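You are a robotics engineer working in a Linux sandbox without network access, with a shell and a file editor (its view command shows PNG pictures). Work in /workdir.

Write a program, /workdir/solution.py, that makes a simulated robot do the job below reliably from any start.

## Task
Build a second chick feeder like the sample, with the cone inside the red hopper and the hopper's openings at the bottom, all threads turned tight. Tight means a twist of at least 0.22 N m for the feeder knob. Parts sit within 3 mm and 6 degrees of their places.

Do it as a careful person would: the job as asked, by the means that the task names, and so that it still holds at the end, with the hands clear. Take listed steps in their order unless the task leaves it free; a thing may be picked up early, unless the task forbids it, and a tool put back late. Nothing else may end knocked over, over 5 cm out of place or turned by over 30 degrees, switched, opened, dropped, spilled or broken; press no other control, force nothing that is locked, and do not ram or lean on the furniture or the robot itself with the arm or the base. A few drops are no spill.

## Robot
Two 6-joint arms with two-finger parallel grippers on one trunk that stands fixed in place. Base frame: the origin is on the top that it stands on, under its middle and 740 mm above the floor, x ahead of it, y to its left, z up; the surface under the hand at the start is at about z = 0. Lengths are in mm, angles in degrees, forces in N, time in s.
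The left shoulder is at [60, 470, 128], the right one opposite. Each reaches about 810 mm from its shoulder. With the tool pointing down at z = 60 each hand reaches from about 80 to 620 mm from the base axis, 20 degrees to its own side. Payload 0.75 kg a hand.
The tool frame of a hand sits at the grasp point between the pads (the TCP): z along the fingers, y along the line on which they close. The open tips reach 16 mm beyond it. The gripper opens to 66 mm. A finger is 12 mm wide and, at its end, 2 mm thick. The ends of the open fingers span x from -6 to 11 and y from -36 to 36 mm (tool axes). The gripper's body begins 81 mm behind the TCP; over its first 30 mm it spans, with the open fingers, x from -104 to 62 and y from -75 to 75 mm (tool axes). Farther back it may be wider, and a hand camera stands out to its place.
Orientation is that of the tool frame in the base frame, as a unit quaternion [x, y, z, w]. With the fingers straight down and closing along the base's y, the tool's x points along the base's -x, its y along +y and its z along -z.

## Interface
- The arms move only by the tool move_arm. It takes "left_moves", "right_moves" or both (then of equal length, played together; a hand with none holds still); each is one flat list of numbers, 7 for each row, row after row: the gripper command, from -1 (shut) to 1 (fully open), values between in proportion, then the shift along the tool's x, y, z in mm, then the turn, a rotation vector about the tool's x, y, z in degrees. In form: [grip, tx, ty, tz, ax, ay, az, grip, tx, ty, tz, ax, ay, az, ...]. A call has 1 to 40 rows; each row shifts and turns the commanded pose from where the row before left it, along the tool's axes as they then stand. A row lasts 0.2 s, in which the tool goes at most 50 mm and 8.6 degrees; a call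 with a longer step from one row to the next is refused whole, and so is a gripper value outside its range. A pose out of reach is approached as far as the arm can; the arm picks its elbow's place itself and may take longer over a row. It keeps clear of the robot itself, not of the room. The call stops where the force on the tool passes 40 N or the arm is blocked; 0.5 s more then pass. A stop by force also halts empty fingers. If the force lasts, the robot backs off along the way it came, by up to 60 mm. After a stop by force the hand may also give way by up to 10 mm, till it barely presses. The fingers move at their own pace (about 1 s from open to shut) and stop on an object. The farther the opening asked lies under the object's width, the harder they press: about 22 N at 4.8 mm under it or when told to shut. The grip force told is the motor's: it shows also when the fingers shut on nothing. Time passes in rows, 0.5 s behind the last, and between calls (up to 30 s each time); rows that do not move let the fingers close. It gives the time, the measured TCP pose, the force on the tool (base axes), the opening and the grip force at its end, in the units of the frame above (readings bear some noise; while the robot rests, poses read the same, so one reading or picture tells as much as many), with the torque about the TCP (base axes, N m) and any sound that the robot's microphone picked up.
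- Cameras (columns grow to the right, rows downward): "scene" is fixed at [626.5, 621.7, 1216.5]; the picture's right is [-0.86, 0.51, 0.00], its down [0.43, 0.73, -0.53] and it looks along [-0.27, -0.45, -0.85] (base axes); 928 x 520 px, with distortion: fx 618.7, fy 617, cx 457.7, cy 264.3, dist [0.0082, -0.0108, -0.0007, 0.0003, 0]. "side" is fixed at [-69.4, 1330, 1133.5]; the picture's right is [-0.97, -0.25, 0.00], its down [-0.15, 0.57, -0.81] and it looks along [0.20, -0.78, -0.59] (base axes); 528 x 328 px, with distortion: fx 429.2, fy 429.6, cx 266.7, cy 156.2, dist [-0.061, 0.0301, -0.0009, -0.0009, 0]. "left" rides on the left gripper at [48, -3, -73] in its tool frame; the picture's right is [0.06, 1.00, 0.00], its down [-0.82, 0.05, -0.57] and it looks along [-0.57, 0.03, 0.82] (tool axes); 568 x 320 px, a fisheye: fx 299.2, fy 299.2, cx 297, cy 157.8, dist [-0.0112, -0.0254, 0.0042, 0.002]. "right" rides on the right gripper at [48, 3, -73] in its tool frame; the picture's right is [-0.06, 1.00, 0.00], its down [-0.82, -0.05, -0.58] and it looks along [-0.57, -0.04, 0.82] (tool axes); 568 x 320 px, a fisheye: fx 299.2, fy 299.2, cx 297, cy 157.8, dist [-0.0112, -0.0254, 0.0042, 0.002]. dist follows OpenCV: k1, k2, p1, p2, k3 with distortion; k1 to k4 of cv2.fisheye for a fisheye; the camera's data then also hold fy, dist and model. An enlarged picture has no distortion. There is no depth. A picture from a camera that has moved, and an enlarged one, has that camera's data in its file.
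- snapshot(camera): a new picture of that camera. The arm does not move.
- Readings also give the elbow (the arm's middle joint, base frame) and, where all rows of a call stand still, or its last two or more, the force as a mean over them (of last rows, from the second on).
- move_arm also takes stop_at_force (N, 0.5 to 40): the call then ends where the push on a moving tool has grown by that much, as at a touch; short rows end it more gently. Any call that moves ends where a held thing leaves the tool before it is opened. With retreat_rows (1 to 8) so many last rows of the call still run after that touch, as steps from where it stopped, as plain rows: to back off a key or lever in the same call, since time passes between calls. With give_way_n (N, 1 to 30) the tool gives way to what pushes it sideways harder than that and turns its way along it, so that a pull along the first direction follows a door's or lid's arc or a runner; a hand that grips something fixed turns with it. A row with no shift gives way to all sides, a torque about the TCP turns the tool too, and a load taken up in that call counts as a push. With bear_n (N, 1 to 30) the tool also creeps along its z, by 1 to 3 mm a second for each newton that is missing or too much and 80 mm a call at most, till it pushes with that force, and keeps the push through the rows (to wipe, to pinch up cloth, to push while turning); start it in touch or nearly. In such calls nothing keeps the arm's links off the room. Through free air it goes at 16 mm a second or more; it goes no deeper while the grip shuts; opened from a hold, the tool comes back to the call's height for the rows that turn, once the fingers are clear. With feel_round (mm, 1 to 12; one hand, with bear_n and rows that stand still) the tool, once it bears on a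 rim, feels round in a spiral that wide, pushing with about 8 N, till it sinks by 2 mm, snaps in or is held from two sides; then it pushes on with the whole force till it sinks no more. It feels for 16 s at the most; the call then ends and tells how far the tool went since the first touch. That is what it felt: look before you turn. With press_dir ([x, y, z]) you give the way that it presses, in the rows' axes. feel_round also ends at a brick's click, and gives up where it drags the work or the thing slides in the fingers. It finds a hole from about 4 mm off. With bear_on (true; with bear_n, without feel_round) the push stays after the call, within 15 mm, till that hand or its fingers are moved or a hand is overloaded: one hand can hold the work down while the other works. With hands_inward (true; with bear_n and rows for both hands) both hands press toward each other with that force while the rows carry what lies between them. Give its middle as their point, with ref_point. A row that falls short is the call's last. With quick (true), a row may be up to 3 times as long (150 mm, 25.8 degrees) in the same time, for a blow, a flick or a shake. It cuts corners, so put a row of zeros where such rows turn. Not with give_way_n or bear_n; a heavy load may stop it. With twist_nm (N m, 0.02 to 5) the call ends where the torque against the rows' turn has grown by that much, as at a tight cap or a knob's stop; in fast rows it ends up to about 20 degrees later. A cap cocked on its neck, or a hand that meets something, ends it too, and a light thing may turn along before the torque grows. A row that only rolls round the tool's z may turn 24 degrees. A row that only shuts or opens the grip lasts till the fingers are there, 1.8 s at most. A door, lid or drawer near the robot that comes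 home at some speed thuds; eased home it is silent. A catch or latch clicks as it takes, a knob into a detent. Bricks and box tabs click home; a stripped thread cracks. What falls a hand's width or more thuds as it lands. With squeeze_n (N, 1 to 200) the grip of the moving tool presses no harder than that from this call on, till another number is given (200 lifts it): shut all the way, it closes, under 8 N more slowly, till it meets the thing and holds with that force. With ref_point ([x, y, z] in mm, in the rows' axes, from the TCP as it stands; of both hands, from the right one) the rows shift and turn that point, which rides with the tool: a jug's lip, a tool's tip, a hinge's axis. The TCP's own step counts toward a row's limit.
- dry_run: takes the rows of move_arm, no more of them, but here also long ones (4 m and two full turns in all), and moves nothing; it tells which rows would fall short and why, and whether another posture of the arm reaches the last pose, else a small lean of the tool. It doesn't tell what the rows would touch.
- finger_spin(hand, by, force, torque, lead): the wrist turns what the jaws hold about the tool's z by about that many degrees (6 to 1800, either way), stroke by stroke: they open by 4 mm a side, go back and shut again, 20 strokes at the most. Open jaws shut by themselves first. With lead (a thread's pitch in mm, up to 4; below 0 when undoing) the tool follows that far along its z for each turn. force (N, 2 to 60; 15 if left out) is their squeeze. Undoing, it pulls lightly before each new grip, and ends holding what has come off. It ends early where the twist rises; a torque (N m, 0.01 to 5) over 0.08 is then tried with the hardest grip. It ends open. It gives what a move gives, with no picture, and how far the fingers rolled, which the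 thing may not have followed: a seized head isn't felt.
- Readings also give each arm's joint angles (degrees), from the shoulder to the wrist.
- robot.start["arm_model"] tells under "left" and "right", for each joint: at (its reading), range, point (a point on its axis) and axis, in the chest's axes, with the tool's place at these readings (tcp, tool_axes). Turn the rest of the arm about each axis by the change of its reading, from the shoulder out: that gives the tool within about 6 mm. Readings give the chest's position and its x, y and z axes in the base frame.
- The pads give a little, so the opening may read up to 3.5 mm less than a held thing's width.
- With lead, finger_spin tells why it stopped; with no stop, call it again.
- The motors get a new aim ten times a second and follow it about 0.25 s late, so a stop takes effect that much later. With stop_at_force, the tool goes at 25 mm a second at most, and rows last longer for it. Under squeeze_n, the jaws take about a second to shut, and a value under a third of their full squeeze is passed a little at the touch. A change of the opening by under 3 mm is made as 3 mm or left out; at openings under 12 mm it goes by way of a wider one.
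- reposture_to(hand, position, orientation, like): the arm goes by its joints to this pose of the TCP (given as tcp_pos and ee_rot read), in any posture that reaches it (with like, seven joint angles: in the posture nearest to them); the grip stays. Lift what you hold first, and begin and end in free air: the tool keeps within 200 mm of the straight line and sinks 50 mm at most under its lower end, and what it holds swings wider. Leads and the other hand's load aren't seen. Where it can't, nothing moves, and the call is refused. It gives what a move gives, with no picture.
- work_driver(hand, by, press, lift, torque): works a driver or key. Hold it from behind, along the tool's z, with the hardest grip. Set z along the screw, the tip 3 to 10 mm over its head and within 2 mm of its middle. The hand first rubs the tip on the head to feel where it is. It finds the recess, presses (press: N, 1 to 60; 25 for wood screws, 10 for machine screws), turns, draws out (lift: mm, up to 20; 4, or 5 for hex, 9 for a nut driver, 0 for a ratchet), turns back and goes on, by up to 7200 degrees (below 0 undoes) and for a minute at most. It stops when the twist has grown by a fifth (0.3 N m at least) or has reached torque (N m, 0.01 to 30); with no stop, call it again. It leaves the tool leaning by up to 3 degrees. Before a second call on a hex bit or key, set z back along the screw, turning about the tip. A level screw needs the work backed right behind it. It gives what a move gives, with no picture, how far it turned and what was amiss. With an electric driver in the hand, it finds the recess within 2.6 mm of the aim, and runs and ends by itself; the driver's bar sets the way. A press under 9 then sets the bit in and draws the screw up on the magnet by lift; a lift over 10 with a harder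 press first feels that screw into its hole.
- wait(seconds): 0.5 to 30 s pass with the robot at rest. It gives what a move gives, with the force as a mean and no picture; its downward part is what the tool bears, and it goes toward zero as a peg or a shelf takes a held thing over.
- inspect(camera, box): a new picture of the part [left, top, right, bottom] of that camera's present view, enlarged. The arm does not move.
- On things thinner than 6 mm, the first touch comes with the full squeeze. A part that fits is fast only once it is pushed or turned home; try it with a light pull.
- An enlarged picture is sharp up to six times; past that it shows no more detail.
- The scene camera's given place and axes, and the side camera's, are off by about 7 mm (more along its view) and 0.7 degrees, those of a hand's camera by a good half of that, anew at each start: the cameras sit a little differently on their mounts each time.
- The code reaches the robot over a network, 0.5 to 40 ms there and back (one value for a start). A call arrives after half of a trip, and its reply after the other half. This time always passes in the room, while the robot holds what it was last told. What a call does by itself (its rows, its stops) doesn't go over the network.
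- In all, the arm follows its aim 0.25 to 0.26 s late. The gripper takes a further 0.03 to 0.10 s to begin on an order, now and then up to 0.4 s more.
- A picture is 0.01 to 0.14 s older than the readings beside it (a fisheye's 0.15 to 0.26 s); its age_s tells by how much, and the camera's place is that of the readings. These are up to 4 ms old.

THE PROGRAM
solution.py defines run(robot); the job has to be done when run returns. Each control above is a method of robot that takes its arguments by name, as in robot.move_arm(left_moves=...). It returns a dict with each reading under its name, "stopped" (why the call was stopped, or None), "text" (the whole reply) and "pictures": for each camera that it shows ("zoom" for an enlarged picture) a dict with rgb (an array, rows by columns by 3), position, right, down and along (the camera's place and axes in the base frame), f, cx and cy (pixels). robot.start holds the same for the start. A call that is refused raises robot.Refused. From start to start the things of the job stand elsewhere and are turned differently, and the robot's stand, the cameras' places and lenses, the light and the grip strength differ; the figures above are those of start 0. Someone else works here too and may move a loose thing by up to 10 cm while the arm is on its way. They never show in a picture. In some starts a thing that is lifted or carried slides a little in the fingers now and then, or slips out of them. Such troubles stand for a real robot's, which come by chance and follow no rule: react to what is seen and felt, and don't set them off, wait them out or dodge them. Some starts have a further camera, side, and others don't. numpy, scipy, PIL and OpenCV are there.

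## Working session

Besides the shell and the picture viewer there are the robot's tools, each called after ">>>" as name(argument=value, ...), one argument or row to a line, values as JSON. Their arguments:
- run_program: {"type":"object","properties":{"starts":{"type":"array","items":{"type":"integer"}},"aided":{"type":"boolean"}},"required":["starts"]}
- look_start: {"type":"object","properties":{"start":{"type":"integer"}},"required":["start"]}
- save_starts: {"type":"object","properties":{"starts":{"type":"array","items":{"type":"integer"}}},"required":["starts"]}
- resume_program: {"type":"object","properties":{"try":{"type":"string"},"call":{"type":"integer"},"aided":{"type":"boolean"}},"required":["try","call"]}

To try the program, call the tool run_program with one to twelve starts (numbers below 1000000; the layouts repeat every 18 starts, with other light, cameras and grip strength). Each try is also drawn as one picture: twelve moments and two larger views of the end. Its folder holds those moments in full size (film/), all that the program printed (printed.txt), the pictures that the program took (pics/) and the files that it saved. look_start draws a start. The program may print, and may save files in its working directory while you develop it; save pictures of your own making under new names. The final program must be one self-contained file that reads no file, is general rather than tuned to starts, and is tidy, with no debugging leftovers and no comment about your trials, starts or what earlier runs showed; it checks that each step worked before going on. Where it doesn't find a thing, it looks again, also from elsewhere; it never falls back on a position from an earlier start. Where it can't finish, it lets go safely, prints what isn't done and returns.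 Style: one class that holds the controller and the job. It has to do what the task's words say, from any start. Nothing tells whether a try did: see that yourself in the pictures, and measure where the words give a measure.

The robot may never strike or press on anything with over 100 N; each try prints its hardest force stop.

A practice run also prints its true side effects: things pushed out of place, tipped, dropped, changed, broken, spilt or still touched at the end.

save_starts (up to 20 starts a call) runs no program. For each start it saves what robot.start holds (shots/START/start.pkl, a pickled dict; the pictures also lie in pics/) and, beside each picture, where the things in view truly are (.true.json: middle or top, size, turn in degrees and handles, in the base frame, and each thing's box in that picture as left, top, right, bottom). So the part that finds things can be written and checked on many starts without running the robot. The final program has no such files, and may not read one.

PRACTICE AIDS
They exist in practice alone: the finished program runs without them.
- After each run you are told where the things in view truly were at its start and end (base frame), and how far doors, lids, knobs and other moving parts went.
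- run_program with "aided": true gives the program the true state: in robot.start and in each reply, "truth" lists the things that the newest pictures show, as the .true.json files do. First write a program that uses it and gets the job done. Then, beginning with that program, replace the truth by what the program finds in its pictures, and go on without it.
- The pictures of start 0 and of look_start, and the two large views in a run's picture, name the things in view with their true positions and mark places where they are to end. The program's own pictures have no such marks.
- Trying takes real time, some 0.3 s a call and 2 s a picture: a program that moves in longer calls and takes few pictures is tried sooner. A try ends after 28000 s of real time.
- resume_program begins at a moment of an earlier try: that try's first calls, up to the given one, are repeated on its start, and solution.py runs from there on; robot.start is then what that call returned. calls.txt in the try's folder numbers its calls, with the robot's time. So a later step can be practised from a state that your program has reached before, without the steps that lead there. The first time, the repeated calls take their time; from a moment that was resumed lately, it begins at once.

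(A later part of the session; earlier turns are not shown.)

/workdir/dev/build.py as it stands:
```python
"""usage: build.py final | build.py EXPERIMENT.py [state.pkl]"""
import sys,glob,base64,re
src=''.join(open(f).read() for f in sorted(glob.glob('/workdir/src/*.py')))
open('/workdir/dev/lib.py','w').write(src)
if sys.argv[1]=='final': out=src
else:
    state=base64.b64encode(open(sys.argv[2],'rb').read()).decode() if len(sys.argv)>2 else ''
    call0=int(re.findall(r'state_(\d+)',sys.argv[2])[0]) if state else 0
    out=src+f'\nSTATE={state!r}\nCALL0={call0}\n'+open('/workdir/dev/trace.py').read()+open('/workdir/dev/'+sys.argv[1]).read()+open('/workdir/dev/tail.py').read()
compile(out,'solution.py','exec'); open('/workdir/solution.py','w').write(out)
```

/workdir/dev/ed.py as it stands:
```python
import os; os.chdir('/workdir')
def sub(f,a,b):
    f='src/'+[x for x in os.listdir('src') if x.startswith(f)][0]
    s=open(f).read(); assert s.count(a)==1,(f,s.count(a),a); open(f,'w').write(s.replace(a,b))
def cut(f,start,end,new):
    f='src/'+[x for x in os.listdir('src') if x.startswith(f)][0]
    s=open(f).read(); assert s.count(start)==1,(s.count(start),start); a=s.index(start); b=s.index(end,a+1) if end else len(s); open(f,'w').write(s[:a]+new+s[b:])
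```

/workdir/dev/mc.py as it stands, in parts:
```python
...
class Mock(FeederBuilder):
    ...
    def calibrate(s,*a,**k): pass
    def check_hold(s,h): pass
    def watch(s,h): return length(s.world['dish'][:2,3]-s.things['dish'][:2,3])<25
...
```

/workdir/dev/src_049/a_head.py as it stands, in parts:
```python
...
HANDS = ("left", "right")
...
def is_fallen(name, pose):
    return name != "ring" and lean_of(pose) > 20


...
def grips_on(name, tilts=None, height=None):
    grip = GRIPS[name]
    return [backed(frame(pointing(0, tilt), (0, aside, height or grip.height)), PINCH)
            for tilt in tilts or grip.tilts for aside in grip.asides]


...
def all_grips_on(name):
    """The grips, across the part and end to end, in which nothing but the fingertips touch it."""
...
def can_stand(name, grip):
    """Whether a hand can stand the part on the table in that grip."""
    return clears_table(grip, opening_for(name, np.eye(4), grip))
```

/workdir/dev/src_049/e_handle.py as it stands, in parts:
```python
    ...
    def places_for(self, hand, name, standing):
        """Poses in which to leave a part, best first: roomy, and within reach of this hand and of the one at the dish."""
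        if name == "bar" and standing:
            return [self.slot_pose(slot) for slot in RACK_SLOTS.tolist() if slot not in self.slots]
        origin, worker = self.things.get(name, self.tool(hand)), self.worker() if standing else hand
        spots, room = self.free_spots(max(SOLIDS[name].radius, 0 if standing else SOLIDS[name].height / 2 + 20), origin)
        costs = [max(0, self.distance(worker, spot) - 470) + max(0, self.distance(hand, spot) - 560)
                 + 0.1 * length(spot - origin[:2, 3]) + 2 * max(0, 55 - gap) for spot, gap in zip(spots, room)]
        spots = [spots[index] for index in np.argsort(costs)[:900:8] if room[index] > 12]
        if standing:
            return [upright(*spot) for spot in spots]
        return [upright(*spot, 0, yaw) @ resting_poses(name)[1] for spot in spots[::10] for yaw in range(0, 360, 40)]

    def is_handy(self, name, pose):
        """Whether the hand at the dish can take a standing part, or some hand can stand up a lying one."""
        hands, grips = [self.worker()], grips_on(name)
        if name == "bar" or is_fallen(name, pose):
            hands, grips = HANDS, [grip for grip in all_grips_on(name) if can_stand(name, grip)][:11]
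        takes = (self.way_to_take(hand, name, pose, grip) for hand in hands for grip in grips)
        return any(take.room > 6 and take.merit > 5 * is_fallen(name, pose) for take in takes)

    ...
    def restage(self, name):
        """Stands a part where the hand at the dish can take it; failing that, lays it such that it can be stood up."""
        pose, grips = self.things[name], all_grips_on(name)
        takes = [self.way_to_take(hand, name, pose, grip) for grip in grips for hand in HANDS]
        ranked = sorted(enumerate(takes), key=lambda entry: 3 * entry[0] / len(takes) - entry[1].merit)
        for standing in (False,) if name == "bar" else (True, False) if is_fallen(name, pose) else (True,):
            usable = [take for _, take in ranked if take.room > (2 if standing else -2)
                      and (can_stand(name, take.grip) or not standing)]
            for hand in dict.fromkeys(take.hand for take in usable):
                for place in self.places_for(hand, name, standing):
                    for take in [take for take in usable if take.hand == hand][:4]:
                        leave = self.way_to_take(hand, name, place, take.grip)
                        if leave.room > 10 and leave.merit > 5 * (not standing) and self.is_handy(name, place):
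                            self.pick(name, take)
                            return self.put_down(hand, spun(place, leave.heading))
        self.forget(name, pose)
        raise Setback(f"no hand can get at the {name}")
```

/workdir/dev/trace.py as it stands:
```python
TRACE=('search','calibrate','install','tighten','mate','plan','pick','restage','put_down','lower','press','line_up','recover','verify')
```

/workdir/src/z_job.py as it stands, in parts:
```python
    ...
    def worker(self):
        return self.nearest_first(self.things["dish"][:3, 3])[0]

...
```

```bash
cd /workdir/dev; cat > e22.py <<'E'
from ed import *
sub('e_', '''        for standing in (False,) if name == "bar" else (True, False) if is_fallen(name, pose) else (True,):
            usable = [take for _, take in ranked if take.room > (2 if standing else -2)
                      and (can_stand(name, take.grip) or not standing)]
''', '''        for standing, least_room in [(False, -2)] if name == "bar" else [(True, 2), (not is_fallen(name, pose), -2)]:
            usable = [take for _, take in ranked if take.room > least_room and (can_stand(name, take.grip) or not standing)]
''')
sub('e_', '''self.worker() if standing else hand
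''', '''self.worker() if standing or name == "bar" else hand
''')
sub('e_', '''        """Whether the hand at the dish can take a standing part, or some hand can stand up a lying one."""
        hands, grips = [self.worker()], grips_on(name)
        if name == "bar" or is_fallen(name, pose):
            hands, grips = HANDS, [grip for grip in all_grips_on(name) if can_stand(name, grip)][:11]
''', '''        """Whether the hand at the dish can take the part, or some hand can stand it up for that one."""
        hands, grips = [self.worker()], grips_on(name)
        if is_fallen(name, pose):
            hands = hands if name == "bar" else HANDS
            grips = [grip for grip in all_grips_on(name) if can_stand(name, grip)][:11]
''')
E
python3 e22.py; cd ..; python3 dev/build.py final; (python3 dev/mc.py 200 24 da > /tmp/t/m1.txt &  python3 dev/mc.py 224 24 da > /tmp/t/m2.txt; wait); cat /tmp/t/m1.txt /tmp/t/m2.txt | awk '{print $2}' | sort | uniq -c; grep -h FAIL /tmp/t/m1.txt /tmp/t/m2.txt | cut -c1-420
```

```text
     31 FAIL
     17 ok
200 FAIL 20s ['ook', '    view = self.take_view(camera, target, radius)', '  File "/workdir/dev/lib.py", line 1123, in take_view', '    picture = self.robot.inspect(camera=camera, box=[*low.tolist(), *high.tolist()])["pictures"]["zoom"]', '              ^^^^^^^^^^^^^^^^^^', "AttributeError: 'R' object has no attribute 'inspect'"] ['dropped ring@8 [ 413.6 -240.7    5.8] lean 0 axis [0. 0.]'] dish [316.3  33.3]
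201 FAIL 15s ['ook', '    view = self.take_view(camera, target, radius)', '  File "/workdir/dev/lib.py", line 1123, in take_view', '    picture = self.robot.inspect(camera=camera, box=[*low.tolist(), *high.tolist()])["pictures"]["zoom"]', '              ^^^^^^^^^^^^^^^^^^', "AttributeError: 'R' object has no attribute 'inspect'"] ['put dish [187.9 -24.7]', 'dropped bar@4 [309.2 179.3   8. ] lean 90 axis [ 0.4 -0.9]']
202 FAIL 21s ['ook', '    view = self.take_view(camera, target, radius)', '  File "/workdir/dev/lib.py", line 1123, in take_view', '    picture = self.robot.inspect(camera=camera, box=[*low.tolist(), *high.tolist()])["pictures"]["zoom"]', '              ^^^^^^^^^^^^^^^^^^', "AttributeError: 'R' object has no attribute 'inspect'"] ['dropped cone@0 [282.3  87.   16. ] lean 108 axis [0.9 0.1]', 'put cone [377.9 156.1]',
203 FAIL 15s ['ook', '    view = self.take_view(camera, target, radius)', '  File "/workdir/dev/lib.py", line 1123, in take_view', '    picture = self.robot.inspect(camera=camera, box=[*low.tolist(), *high.tolist()])["pictures"]["zoom"]', '              ^^^^^^^^^^^^^^^^^^', "AttributeError: 'R' object has no attribute 'inspect'"] ['dropped bar@1 [230.2 158.6   8. ] lean 90 axis [ 0.7 -0.7]', 'dropped bar@4 [335.7 181
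204 FAIL 13s ['ook', '    view = self.take_view(camera, target, radius)', '  File "/workdir/dev/lib.py", line 1123, in take_view', '    picture = self.robot.inspect(camera=camera, box=[*low.tolist(), *high.tolist()])["pictures"]["zoom"]', '              ^^^^^^^^^^^^^^^^^^', "AttributeError: 'R' object has no attribute 'inspect'"] ['dropped bar@7 [212.2 233.5   8. ] lean 90 axis [0.3 1. ]'] dish [230.8  48.7]
207 FAIL 12s ['ook', '    view = self.take_view(camera, target, radius)', '  File "/workdir/dev/lib.py", line 1123, in take_view', '    picture = self.robot.inspect(camera=camera, box=[*low.tolist(), *high.tolist()])["pictures"]["zoom"]', '              ^^^^^^^^^^^^^^^^^^', "AttributeError: 'R' object has no attribute 'inspect'"] ['put dish [343.   64.3]', 'dropped ring@8 [246.1 -75.5   5.8] lean 0 axis [0. 0.]'] dis
208 FAIL 15s ['Setback: no hand can get at the bar.', 'Not done. Still to fit: bar, bar, bar, bar, ring, tube, lid, knob.'] ['put dish [207.3 -14.8]', 'dropped bar@4 [188.7  77.9   8. ] lean 90 axis [-1.  -0.1]'] dish [207.3 -14.8]
210 FAIL 23s ['Setback: no hand can get at the knob.', 'Not done. Still to fit: knob.'] ['put dish [275.2  24.7]', 'dropped bar@1 [311.8 -66.8   8. ] lean 90 axis [1.  0.1]', 'dropped knob@11 [345.7 138.7  14.5] lean 180 axis [ 0. -0.]'] dish [275.2  24.7]
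211 FAIL 17s ['ook', '    view = self.take_view(camera, target, radius)', '  File "/workdir/dev/lib.py", line 1123, in take_view', '    picture = self.robot.inspect(camera=camera, box=[*low.tolist(), *high.tolist()])["pictures"]["zoom"]', '              ^^^^^^^^^^^^^^^^^^', "AttributeError: 'R' object has no attribute 'inspect'"] ['put dish [ 139.4 -103.9]', 'dropped ring@8 [ 217.7 -255.     5.8] lean 0 axis [0. 0.]'
216 FAIL 21s ['ook', '    view = self.take_view(camera, target, radius)', '  File "/workdir/dev/lib.py", line 1123, in take_view', '    picture = self.robot.inspect(camera=camera, box=[*low.tolist(), *high.tolist()])["pictures"]["zoom"]', '              ^^^^^^^^^^^^^^^^^^', "AttributeError: 'R' object has no attribute 'inspect'"] ['put dish [294.5  44.5]', 'dropped cone@0 [369.9 119.4  16. ] lean 108 axis [ 0.  -0.9]
217 FAIL 16s ['ook', '    view = self.take_view(camera, target, radius)', '  File "/workdir/dev/lib.py", line 1123, in take_view', '    picture = self.robot.inspect(camera=camera, box=[*low.tolist(), *high.tolist()])["pictures"]["zoom"]', '              ^^^^^^^^^^^^^^^^^^', "AttributeError: 'R' object has no attribute 'inspect'"] ['dropped cone@0 [308.3 184.7  16. ] lean 108 axis [-0.9  0.4]', 'put cone [406.9 170.5]
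220 FAIL 17s ['ook', '    view = self.take_view(camera, target, radius)', '  File "/workdir/dev/lib.py", line 1123, in take_view', '    picture = self.robot.inspect(camera=camera, box=[*low.tolist(), *high.tolist()])["pictures"]["zoom"]', '              ^^^^^^^^^^^^^^^^^^', "AttributeError: 'R' object has no attribute 'inspect'"] ['dropped cone@0 [310.1  50.2  16. ] lean 108 axis [-0.  1.]', 'put cone [402.9 232.6]',
221 FAIL 8s ['Setback: no hand can get at the bar.', 'Not done. Still to fit: bar, bar, bar, bar, bar, bar, bar, ring, tube, lid, knob.'] ['dropped bar@1 [227.5 315.    8. ] lean 90 axis [0. 1.]'] dish [299.8  46. ]
223 FAIL 13s ['ook', '    view = self.take_view(camera, target, radius)', '  File "/workdir/dev/lib.py", line 1123, in take_view', '    picture = self.robot.inspect(camera=camera, box=[*low.tolist(), *high.tolist()])["pictures"]["zoom"]', '              ^^^^^^^^^^^^^^^^^^', "AttributeError: 'R' object has no attribute 'inspect'"] ['put dish [323.6  54.4]', 'dropped bar@1 [213.  127.2   8. ] lean 90 axis [-0.9  0.5]',
224 FAIL 17s ['ook', '    view = self.take_view(camera, target, radius)', '  File "/workdir/dev/lib.py", line 1123, in take_view', '    picture = self.robot.inspect(camera=camera, box=[*low.tolist(), *high.tolist()])["pictures"]["zoom"]', '              ^^^^^^^^^^^^^^^^^^', "AttributeError: 'R' object has no attribute 'inspect'"] ['dropped bar@7 [199.3 114.4   8. ] lean 90 axis [0.8 0.5]'] dish [242.7 -47.3]
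225 FAIL 16s ['ook', '    view = self.take_view(camera, target, radius)', '  File "/workdir/dev/lib.py", line 1123, in take_view', '    picture = self.robot.inspect(camera=camera, box=[*low.tolist(), *high.tolist()])["pictures"]["zoom"]', '              ^^^^^^^^^^^^^^^^^^', "AttributeError: 'R' object has no attribute 'inspect'"] ['put dish [343.   64.3]', 'dropped bar@7 [201.  186.6   8. ] lean 90 axis [-0.1 -1. ]']
227 FAIL 21s ['ook', '    view = self.take_view(camera, target, radius)', '  File "/workdir/dev/lib.py", line 1123, in take_view', '    picture = self.robot.inspect(camera=camera, box=[*low.tolist(), *high.tolist()])["pictures"]["zoom"]', '              ^^^^^^^^^^^^^^^^^^', "AttributeError: 'R' object has no attribute 'inspect'"] ['dropped cone@0 [348.5 134.7  16. ] lean 108 axis [-0.5  0.8]', 'put cone [422.5 178.3]
228 FAIL 13s ['ook', '    view = self.take_view(camera, target, radius)', '  File "/workdir/dev/lib.py", line 1123, in take_view', '    picture = self.robot.inspect(camera=camera, box=[*low.tolist(), *high.tolist()])["pictures"]["zoom"]', '              ^^^^^^^^^^^^^^^^^^', "AttributeError: 'R' object has no attribute 'inspect'"] ['put dish [275.2  24.7]', 'dropped bar@4 [349.3 103.7   8. ] lean 90 axis [-0.5  0.8]',
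230 FAIL 14s ['ook', '    view = self.take_view(camera, target, radius)', '  File "/workdir/dev/lib.py", line 1123, in take_view', '    picture = self.robot.inspect(camera=camera, box=[*low.tolist(), *high.tolist()])["pictures"]["zoom"]', '              ^^^^^^^^^^^^^^^^^^', "AttributeError: 'R' object has no attribute 'inspect'"] ['dropped bar@4 [247.  131.4   8. ] lean 90 axis [0.6 0.8]'] dish [217.4   7.1]
231 FAIL 14s ['Setback: no hand can get at the bar.', 'Not done. Still to fit: bar, ring, tube, lid, knob.'] ['dropped bar@7 [402.3 165.2   8. ] lean 90 axis [ 0.9 -0.5]'] dish [343.6  90.9]
232 FAIL 16s ['ook', '    view = self.take_view(camera, target, radius)', '  File "/workdir/dev/lib.py", line 1123, in take_view', '    picture = self.robot.inspect(camera=camera, box=[*low.tolist(), *high.tolist()])["pictures"]["zoom"]', '              ^^^^^^^^^^^^^^^^^^', "AttributeError: 'R' object has no attribute 'inspect'"] ['dropped bar@4 [349.9 221.5   8. ] lean 90 axis [-0.1  1. ]', 'put bar [396.9 -87.8]'] 
234 FAIL 14s ['ook', '    view = self.take_view(camera, target, radius)', '  File "/workdir/dev/lib.py", line 1123, in take_view', '    picture = self.robot.inspect(camera=camera, box=[*low.tolist(), *high.tolist()])["pictures"]["zoom"]', '              ^^^^^^^^^^^^^^^^^^', "AttributeError: 'R' object has no attribute 'inspect'"] ['put dish [313.9  44.5]', 'dropped ring@8 [ 187.5 -165.     5.8] lean 0 axis [0. 0.]'] 
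235 FAIL 16s ['ook', '    view = self.take_view(camera, target, radius)', '  File "/workdir/dev/lib.py", line 1123, in take_view', '    picture = self.robot.inspect(camera=camera, box=[*low.tolist(), *high.tolist()])["pictures"]["zoom"]', '              ^^^^^^^^^^^^^^^^^^', "AttributeError: 'R' object has no attribute 'inspect'"] ['dropped bar@7 [265.2 229.4   8. ] lean 90 axis [-1.  -0.3]', 'put bar [ 73.  262.3]'] 
238 FAIL 17s ['Setback: no hand can get at the bar.', 'Not done. Still to fit: bar, ring, tube, lid, knob.'] ['dropped bar@7 [258.2  67.9   8. ] lean 90 axis [-1.   0.2]'] dish [215.9 -20. ]
239 FAIL 14s ['Setback: no hand can get at the bar.', 'Not done. Still to fit: bar, bar, bar, bar, bar, bar, bar, ring, tube, lid, knob.'] ['dropped cone@0 [391.4  75.3  16. ] lean 108 axis [-0.1 -0.9]', 'put cone [407.5 470.1]', 'put cone [410.9 470.1]', 'dropped bar@1 [269.3 127.3   8. ] lean 90 axis [-1.  -0.3]'] dish [296.1  37.8]
240 FAIL 14s ['Setback: no hand can get at the bar.', 'Not done. Still to fit: bar, ring, tube, lid, knob.'] ['dropped bar@7 [302.1 105.5   8. ] lean 90 axis [-0.6  0.8]'] dish [228.5  47.4]
242 FAIL 10s ['ook', '    view = self.take_view(camera, target, radius)', '  File "/workdir/dev/lib.py", line 1123, in take_view', '    picture = self.robot.inspect(camera=camera, box=[*low.tolist(), *high.tolist()])["pictures"]["zoom"]', '              ^^^^^^^^^^^^^^^^^^', "AttributeError: 'R' object has no attribute 'inspect'"] ['dropped ring@8 [ 300.1 -213.8    5.8] lean 0 axis [0. 0.]'] dish [238.9 -54.5]
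243 FAIL 7s ['Setback: no hand can get at the bar.', 'Not done. Still to fit: bar, bar, bar, bar, bar, bar, bar, ring, tube, lid, knob.'] ['put dish [343.   64.3]', 'dropped bar@1 [348.7 257.2   8. ] lean 90 axis [ 0. -1.]'] dish [343.   64.3]
245 FAIL 13s ['ook', '    view = self.take_view(camera, target, radius)', '  File "/workdir/dev/lib.py", line 1123, in take_view', '    picture = self.robot.inspect(camera=camera, box=[*low.tolist(), *high.tolist()])["pictures"]["zoom"]', '              ^^^^^^^^^^^^^^^^^^', "AttributeError: 'R' object has no attribute 'inspect'"] ['dropped bar@4 [180.4 -32.1   8. ] lean 90 axis [0.3 1. ]', 'dropped bar@7 [363.6 128.1
246 FAIL 17s ['Setback: no hand can get at the bar.', 'Not done. Still to fit: bar, ring, tube, lid, knob.'] ['put dish [275.2  24.7]', 'dropped bar@1 [201.4 159.7   8. ] lean 90 axis [-0.6 -0.8]', 'dropped bar@7 [189.7  65.    8. ] lean 90 axis [0.5 0.9]'] dish [275.2  24.7]
247 FAIL 14s ['ook', '    view = self.take_view(camera, target, radius)', '  File "/workdir/dev/lib.py", line 1123, in take_view', '    picture = self.robot.inspect(camera=camera, box=[*low.tolist(), *high.tolist()])["pictures"]["zoom"]', '              ^^^^^^^^^^^^^^^^^^', "AttributeError: 'R' object has no attribute 'inspect'"] ['put dish [ 139.4 -103.9]', 'dropped ring@8 [ 204.7 -261.3    5.8] lean 0 axis [0. 0.]'
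```

```bash
cd /workdir; sed -i "s/    def check_hold(s,h): pass/    def check_hold(s,h): pass\n    def measure(s,*a,**k): return None/" dev/mc.py; (python3 dev/mc.py 200 24 da > /tmp/t/m1.txt &  python3 dev/mc.py 224 24 da > /tmp/t/m2.txt; wait); cat /tmp/t/m1.txt /tmp/t/m2.txt | awk '{print $2}' | sort | uniq -c; grep -h "FAIL\|meh" /tmp/t/m1.txt /tmp/t/m2.txt | grep -v "get at the bar" | cut -c1-420
```

```text
      9 FAIL
     39 ok
210 FAIL 19s ['Setback: no hand can get at the knob.', 'Not done. Still to fit: knob.'] ['put dish [275.2  24.7]', 'dropped bar@1 [311.8 -66.8   8. ] lean 90 axis [1.  0.1]', 'dropped knob@11 [345.7 138.7  14.5] lean 180 axis [ 0. -0.]'] dish [275.2  24.7]
```

```bash
cd /workdir; sed -n 1,230p src/b_vision.py; cat dev/build.py; awk '{ if (length($0) > 120) c++ } END { print c " lines over 120" }' solution.py; awk '{ if (length($0) > m) m=length($0) } END { print m }' solution.py
```

```text
# ------------------------------------------------------------------------------------ vision

DIRECTIONS, MARGIN = 16, 54  # the number of edge maps, and the cells that are added round each


def model_of(pieces, lines=()):
    """A rigid group of parts, each (name, pose in the group), and of straight edges."""
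    tops = [carry(pose, (0, 0, SOLIDS[name].height if name != "dish" else 56)) for name, pose in pieces]
    feet = [pose[:3, 3] for _, pose in pieces]
    middle = np.mean(tops + feet if pieces else np.reshape(lines, (-1, 3)), axis=0)
    return SimpleNamespace(pieces=list(pieces), lines=list(lines), middle=middle)


def part_model(name):
    return model_of([(name, np.eye(4))])


def rack_model(slots):
    corners = [(*(RACK_HALF * sign), RACK_TOP) for sign in ((1, 1), (1, -1), (-1, -1), (-1, 1))]
    pieces = [("bar", upright(x, y, RACK_FOOT)) for x, y in slots] + [("slot", upright(x, y)) for x, y in RACK_SLOTS]
    return model_of(pieces, zip(corners, corners[1:] + corners[:1]))


def feeder_model():
    stack = [(name, upright(z=SEAT[name])) for name in ("ring", "tube", "lid", "knob")]
    return model_of([("dish", np.eye(4))] + stack)


def finger_model(opening):
    edge = np.array([(13.8, 21.2, -29), (5, 1.3, 16), (5, -0.2, 16), (-5, -0.2, 16), (-21.5, 4.4, -29)])
    sides = [(edge + (0, opening / 2, 0)) * (1, side, 1) for side in (1, -1)]
    return model_of([], [(side[i], side[i + 1]) for side in sides for i in (0, 2, 3)])


def distort(lens, rays):
    """Pixels of a raw picture for rays given as (x / z, y / z)."""
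    matrix = np.array([[lens["f"], 0, lens["cx"]], [0, lens.get("fy", lens["f"]), lens["cy"]], [0, 0, 1]])
    terms = np.array(lens.get("dist", np.zeros(5)), float)
    rays = np.asarray(rays, float).reshape(-1, 2)
    if lens.get("model") == "fisheye":
        return cv2.fisheye.distortPoints(rays[None], matrix, terms)[0]
    return cv2.projectPoints(np.c_[rays, np.ones(len(rays))], np.zeros(3), np.zeros(3), matrix, terms)[0][:, 0]


def camera_of(picture):
    axes = np.array([picture["right"], picture["down"], picture["along"]]).T
    return frame(Rotation.from_matrix(axes).as_matrix(), picture["position"])


def view_of(picture, camera):
    """A picture without distortion, with the camera's pose and a mask of what not to trust."""
    rgb, focal, centre = picture["rgb"], picture["f"], np.array([picture["cx"], picture["cy"]])
    blind = np.zeros(rgb.shape[:2], np.uint8)
    if np.any(picture.get("dist", 0)):
        size = np.array(rgb.shape[1::-1]) * (1.4 if picture.get("model") == "fisheye" else 1.0)
        columns, rows = size.astype(int)
        centre = size / 2
        grid = np.stack(np.meshgrid(np.arange(columns), np.arange(rows)), -1)
        source = distort(picture, (grid - centre) / focal).reshape(rows, columns, 2).astype(np.float32)
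        blind = ((source < 1) | (source > np.array(rgb.shape[1::-1]) - 2)).any(2).astype(np.uint8)
        rgb = cv2.remap(rgb, source, None, cv2.INTER_CUBIC, borderMode=cv2.BORDER_REPLICATE)
    image = cv2.GaussianBlur(rgb.astype(np.float32) / 255, (0, 0), 0.8)
    return SimpleNamespace(image=image, camera=camera, focal=focal, centre=centre, blind=blind,
                           screens=[], explained=[], maps={}, tints={})


def altered(view, **changes):
    return SimpleNamespace(**{**vars(view), **changes})


def project(view, points):
    local = (points - view.camera[:3, 3]) @ view.camera[:3, :3]
    return view.centre + view.focal * local[..., :2] / np.maximum(local[..., 2:], 1)


def depth_in(view, point):
    return max((point - view.camera[:3, 3]) @ view.camera[:3, 2], 30)


def blot_out(view, points):
    """Masks the convex outline of the points."""
    ahead = (points - view.camera[:3, 3]) @ view.camera[:3, 2] > 8
    if ahead.sum() > 2:
        hull = cv2.convexHull(np.clip(project(view, points[ahead]), -8000, 8000).astype(np.int32))
        cv2.fillConvexPoly(view.blind, hull, 1)
        cv2.polylines(view.blind, [hull], True, 1, 2 * int(view.focal / 120) + 3)


def in_sight(view, pixels):
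    rows, columns = view.blind.shape
    inside = (pixels > 3).all(-1) & (pixels < (columns - 4, rows - 4)).all(-1)
    inside[inside] = view.blind[pixels[inside][:, 1].astype(int), pixels[inside][:, 0].astype(int)] == 0
    return inside


def screened(profile, points, eye, margin=0.6):
    """Tells for each point whether the solid of revolution hides it from the eye."""
    span = length(eye - points)[:, None]
    ray = (eye - points) / span
    x, y, z = points.T[..., None]
    dx, dy, dz = ray.T[..., None]
    low, high = profile[:-1], profile[1:]
    flat = np.abs(high[:, 1] - low[:, 1]) < 1e-6
    reach = (low[flat, 1] - z) / np.where(np.abs(dz) < 1e-9, 1e-9, dz)
    radius = np.hypot(x + reach * dx, y + reach * dy)
    inner, outer = np.sort([low[flat, 0], high[flat, 0]], axis=0)
    hidden = ((reach > margin) & (reach < span) & (radius >= inner) & (radius < outer)).any(1)
    low, rise = low[~flat], (high - low)[~flat]
    slope = rise[:, 0] / rise[:, 1]
    level = low[:, 0] + slope * (z - low[:, 1])
    a = dx * dx + dy * dy - (slope * dz)**2
    b = x * dx + y * dy - level * slope * dz
    square = b * b - a * (x * x + y * y - level**2)
    for sign in (1, -1):
        reach = (-b + sign * np.sqrt(np.maximum(square, 0))) / np.where(np.abs(a) < 1e-9, 1e-9, a)
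        share = (z + reach * dz - low[:, 1]) / rise[:, 1]
        hidden |= ((square > 1e-3) & (reach > margin) & (reach < span) & (share >= 0) & (share <= 1)).any(1)
    return hidden


def outline(part, eye, step):
    """Points and tangents on the rims and side contours of a part, as seen from the eye."""
    rims = sorted({0, 1, *part.rims}) if eye[2] < 0 else part.rims
    circles = [(0, 0, z, radius) for radius, z in part.profile[rims] if radius]
    circles += [(x, y, *part.sockets) for x, y in SOCKETS] if part.sockets else []
    points, tangents = [], []
    for x, y, z, radius in circles:
        count = int(np.clip(2 * np.pi * radius / step, 8, 160))
        angle = (np.arange(count) + 0.37) * 2 * np.pi / count
        points.append(np.c_[x + radius * np.cos(angle), y + radius * np.sin(angle), z + 0 * angle])
        tangents.append(np.c_[-np.sin(angle), np.cos(angle), 0 * angle])
    for low, rise in zip(part.profile[:-1], np.diff(part.profile, axis=0)):
        if rise[1] < 2.4:
            continue
        cosine = (low[0] + rise[0] * (eye[2] - low[1]) / rise[1]) / max(length(eye[:2]), 1e-6)
        if abs(cosine) > 0.98:
            continue
        count = int(np.clip(length(rise) / step, 1, 40))
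        radius, z = (low + rise * (np.arange(count)[:, None] + 0.5) / count).T
        for angle in np.arctan2(eye[1], eye[0]) + np.arccos(cosine) * np.array([1, -1]):
            points.append(np.c_[radius * np.cos(angle), radius * np.sin(angle), z])
            along = np.array([rise[0] * np.cos(angle), rise[0] * np.sin(angle), rise[1]])
            tangents.append(np.tile(along / length(rise), (count, 1)))
    return np.vstack(points), np.vstack(tangents)


def edge_points(model, eye, step, screens=()):
    """Points and tangents on the model's edges that the eye can see, in the model's frame."""
    points, tangents = [], []
    for name, pose in model.pieces:
        if SOLIDS[name].rims:
            on_part, along = outline(SOLIDS[name], carry(invert(pose), eye), step)
            points.append(carry(pose, on_part))
            tangents.append(along @ pose[:3, :3].T)
    for start, end in np.array(model.lines, float):
        count = int(length(end - start) / step) + 1
        points.append(start + (end - start) * (np.arange(count)[:, None] + 0.5) / count)
        tangents.append(np.tile((end - start) / length(end - start), (count, 1)))
    points, tangents = np.vstack(points), np.vstack(tangents)
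    for name, pose in model.pieces + list(screens):
        back = invert(pose)
        seen = ~screened(SOLIDS[name].profile, carry(back, points), carry(back, eye))
        points, tangents = points[seen], tangents[seen]
    return points, tangents


def visible_edges(view, model, pose, spacing=7):
    back = invert(pose)
    step = spacing * depth_in(view, carry(pose, model.middle)) / view.focal
    screens = [(name, back @ place) for name, place in view.screens]
    return edge_points(model, carry(back, view.camera[:3, 3]), step, screens)


def trace(view, pose, points, tangents):
    """Pixels and unit directions of those edge points that are in sight."""
    pixels = project(view, carry(pose, points))
    ways = project(view, carry(pose, points + 0.05 * tangents)) - pixels
    seen = in_sight(view, pixels)
    return points[seen], pixels[seen], ways[seen] / (length(ways[seen])[:, None] + 1e-9)


def edges_across(view, pixels, ways, reach):
    """Offsets and strengths (0 to 1) of the picture's edges on short lines across the given ones."""
    normals = np.c_[-ways[:, 1], ways[:, 0]]
    steps = np.arange(-reach - 2, reach + 3, dtype=np.float32)
    colours = 0
    for along in (-2, 0, 2):
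        spots = ((pixels + along * ways)[:, None] + steps[:, None] * normals[:, None]).astype(np.float32)
        colours = colours + cv2.remap(view.image, spots, None, cv2.INTER_LINEAR,
                                      borderMode=cv2.BORDER_REPLICATE) / 3
    change = length(colours[:, 2:] - colours[:, :-2]) / 2
    before, here, after = change[:, :-2], change[:, 1:-1], change[:, 2:]
    offsets = steps[2:-2] + np.clip(0.5 * (before - after) / np.minimum(before - 2 * here + after, -1e-9), -0.5, 0.5)
    contrast = here / (2 * np.sqrt(colours[:, 2:-2].mean(2) + 0.01))
    strengths = np.where((here >= before) & (here > after), np.clip((contrast - 0.008) / 0.024, 0, 1), 0)
    return normals, offsets, strengths


def align(view, model, edges, pose, prior, doubt, reaches):
    """Draws the model's edges onto the picture's, held to the prior pose as firmly as doubt says."""
    stiffness = 1 / np.r_[doubt[:3], np.radians(doubt[3:])]**2
    axes, eye = view.camera[:3, :3], view.camera[:3, 3]
    for reach in reaches:
        points, pixels, ways = trace(view, pose, *edges)
        if len(points) < max(12, 0.15 * len(edges[0])):
            return SimpleNamespace(pose=pose, score=0.0, spread=None)
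        normals, offsets, strengths = edges_across(view, pixels, ways, reach)
        rows = np.arange(len(points))
        for scale in (reach / 2, reach / 3, max(reach / 5, 0.7)):
            places, middle = carry(pose, points), carry(pose, model.middle)
            misses = offsets - ((project(view, places) - pixels) * normals).sum(1)[:, None]
            weights = strengths / (1 + (misses / scale)**2)**2
            best = weights.argmax(1)
            misses, weights = misses[rows, best], weights[rows, best] * 0.25 / scale**2
            local = (places - eye) @ axes
            slopes = np.c_[normals, -(normals * local[:, :2]).sum(1) / local[:, 2]]
            slopes = slopes * (view.focal / local[:, 2:]) @ axes.T
            jacobian = np.c_[slopes, np.cross(places - middle, slopes)]
            pull = np.r_[carry(prior, model.middle) - middle,
                         np.radians(vector_of(prior[:3, :3] @ pose[:3, :3].T))]
            firmness = (jacobian * weights[:, None]).T @ jacobian + np.diag(stiffness)
            step = np.linalg.solve(firmness, jacobian.T @ (weights * misses) + pull * stiffness)
            pose = nudged(pose, model.middle, step)
    good = (np.abs(misses) < max(1.3, 0.3 * view.focal / depth_in(view, middle))) * np.minimum(3 * strengths[rows, best], 1)
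    return SimpleNamespace(pose=pose, score=good.mean(), spread=np.linalg.inv(firmness) * len(points))


def nudged(pose, middle, step):
    axes = Rotation.from_rotvec(step[3:]).as_matrix() @ pose[:3, :3]
    return frame(axes, carry(pose, middle) + step[:3] - axes @ middle)
"""usage: build.py final | build.py EXPERIMENT.py [state.pkl]"""
import sys,glob,base64,re
src=''.join(open(f).read() for f in sorted(glob.glob('/workdir/src/*.py')))
open('/workdir/dev/lib.py','w').write(src)
if sys.argv[1]=='final': out=src
else:
    state=base64.b64encode(open(sys.argv[2],'rb').read()).decode() if len(sys.argv)>2 else ''
    call0=int(re.findall(r'state_(\d+)',sys.argv[2])[0]) if state else 0
    out=src+f'\nSTATE={state!r}\nCALL0={call0}\n'+open('/workdir/dev/trace.py').read()+open('/workdir/dev/'+sys.argv[1]).read()+open('/workdir/dev/tail.py').read()
compile(out,'solution.py','exec'); open('/workdir/solution.py','w').write(out)
20 lines over 120
130
```

```bash
cd /workdir; awk '{ if (length($0) > 120) print FILENAME":"FNR": "$0 }' src/*.py; cat > /tmp/t/unused.py <<'E'
import ast,re,collections
s=open('/workdir/solution.py').read(); t=ast.parse(s)
words=collections.Counter(re.findall(r'[A-Za-z_]\w*',s))
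for n in ast.walk(t):
    if isinstance(n,(ast.FunctionDef,ast.ClassDef)) and words[n.name]<2: print('unused def',n.name)
for n in t.body:
    if isinstance(n,ast.Assign):
        for x in ast.walk(n.targets[0]):
            if isinstance(x,ast.Name) and words[x.id]<2: print('unused const',x.id)
for f in ast.walk(t):
    if isinstance(f,ast.FunctionDef):
        st={x.id for x in ast.walk(f) if isinstance(x,ast.Name) and isinstance(x.ctx,ast.Store)}|{a.arg for a in f.args.args}
        ld={x.id for x in ast.walk(f) if isinstance(x,ast.Name) and isinstance(x.ctx,ast.Load)}
        if st-ld-{'_','self'}: print(f.name,'unused',st-ld-{'_','self'})
attrs=collections.Counter(x.attr for x in ast.walk(t) if isinstance(x,ast.Attribute))
for c in t.body:
    if isinstance(c,ast.ClassDef):
        for f in c.body:
            if isinstance(f,ast.FunctionDef) and not attrs[f.name]: print('unused method',f.name)
E
python3 /tmp/t/unused.py
```

```text
src/b_vision.py:224:     good = (np.abs(misses) < max(1.3, 0.3 * view.focal / depth_in(view, middle))) * np.minimum(3 * strengths[rows, best], 1)
src/b_vision.py:244:         across, down = (cv2.Sobel(image, cv2.CV_32F, *order) / 8 * (blind == 0)[..., None] for order in ((1, 0), (0, 1)))
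src/b_vision.py:246:         maps = np.array([np.pad(np.clip(length(down * c - across * s) - length(across * c + down * s), -0.02, 0.04), MARGIN)
src/b_vision.py:434:     return max(np.median(tint[y, x]) - np.percentile(tint[view.blind == 0][::20], 25) for tint in tints) if len(x) else 0
src/c_motion.py:101:         return columns + [each for name, pose in self.pieces(without) if name != "slot" for each in columns_of(name, pose)]
src/c_motion.py:105:         return self.obstacles() + [column(ball, size, ball[2] - size, ball[2] + size) for ball, size in self.limbs(OTHER[hand])]
src/d_look.py:109:         for radius, tilt, bearings in ((230, -8, (55, 25, 80, -5)), (380, -5, (40, 65, 15, -15)), (200, 12, (70, 40, 10))):
src/d_look.py:162:         circles = {"dish": [(30, 11), (60, 24), (115, 0)], "ring": [(0, 0), (57, 12), (110, 0)], "sample": [(57, 102), (115, 0)]}
src/d_look.py:195:             places = np.vstack([places, self.last_places[name] * (1, 1, 0) + box_points((-50, -50, 0), (50, 50, 0), 60)[::2]])
src/d_look.py:300:             poses = [pose for pose in self.viewpoints(hand, dish, (300, 380, 480), turns=(0, 40, -40, 80, -80, 125, -125))
src/e_handle.py:26:         return self.best_heading(hand, pose, grip, (0, 20, way_in(name) + 35), (35,), opening_for(name, pose, grip), columns)
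src/e_handle.py:143:         """Poses in which to leave a part, best first: roomy, and within reach of this hand and of the one at the dish."""
src/e_handle.py:180:             usable = [take for _, take in ranked if take.room > least_room and (can_stand(name, take.grip) or not standing)]
src/z_job.py:29:         costs = [self.awkwardness(spot) + 0.05 * length(spot - here) + max(0, 35 - gap) for spot, gap in zip(spots, room)]
src/z_job.py:42:                 leave = self.best_heading(take.hand, upright(*spot), take.grip, (0, way_in("dish")), (), 40, columns, [heading])
src/z_job.py:93:             if plan or pose is None or not in_reach or self.is_over(name, pose, seat) or (step and not is_fallen(name, pose)):
src/z_job.py:123:         if choice.room < LEAST_ROOM[name] or (name != "bar" and not any(np.allclose(held.grip, grip) for grip in grips_on(name))):
src/z_job.py:261:             found = self.measure(hand, name, moved(seat, (0, 0, 6)), 20, (5, 5, 15, 6, 6, 10), turns, own=seat, least=0.7)
src/z_job.py:285:                     if slot not in self.slots and self.measure(hand, "bar", pose, 4, (3, 3, 1.2, 1, 1, 1), own=pose, least=0.7):
src/z_job.py:291:         if last is not None and length((last - self.things["dish"][:3, 3])[:2]) < 130 and self.look_at_seat(name, local):
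unused def run
unused def __init__
unused method __init__
```

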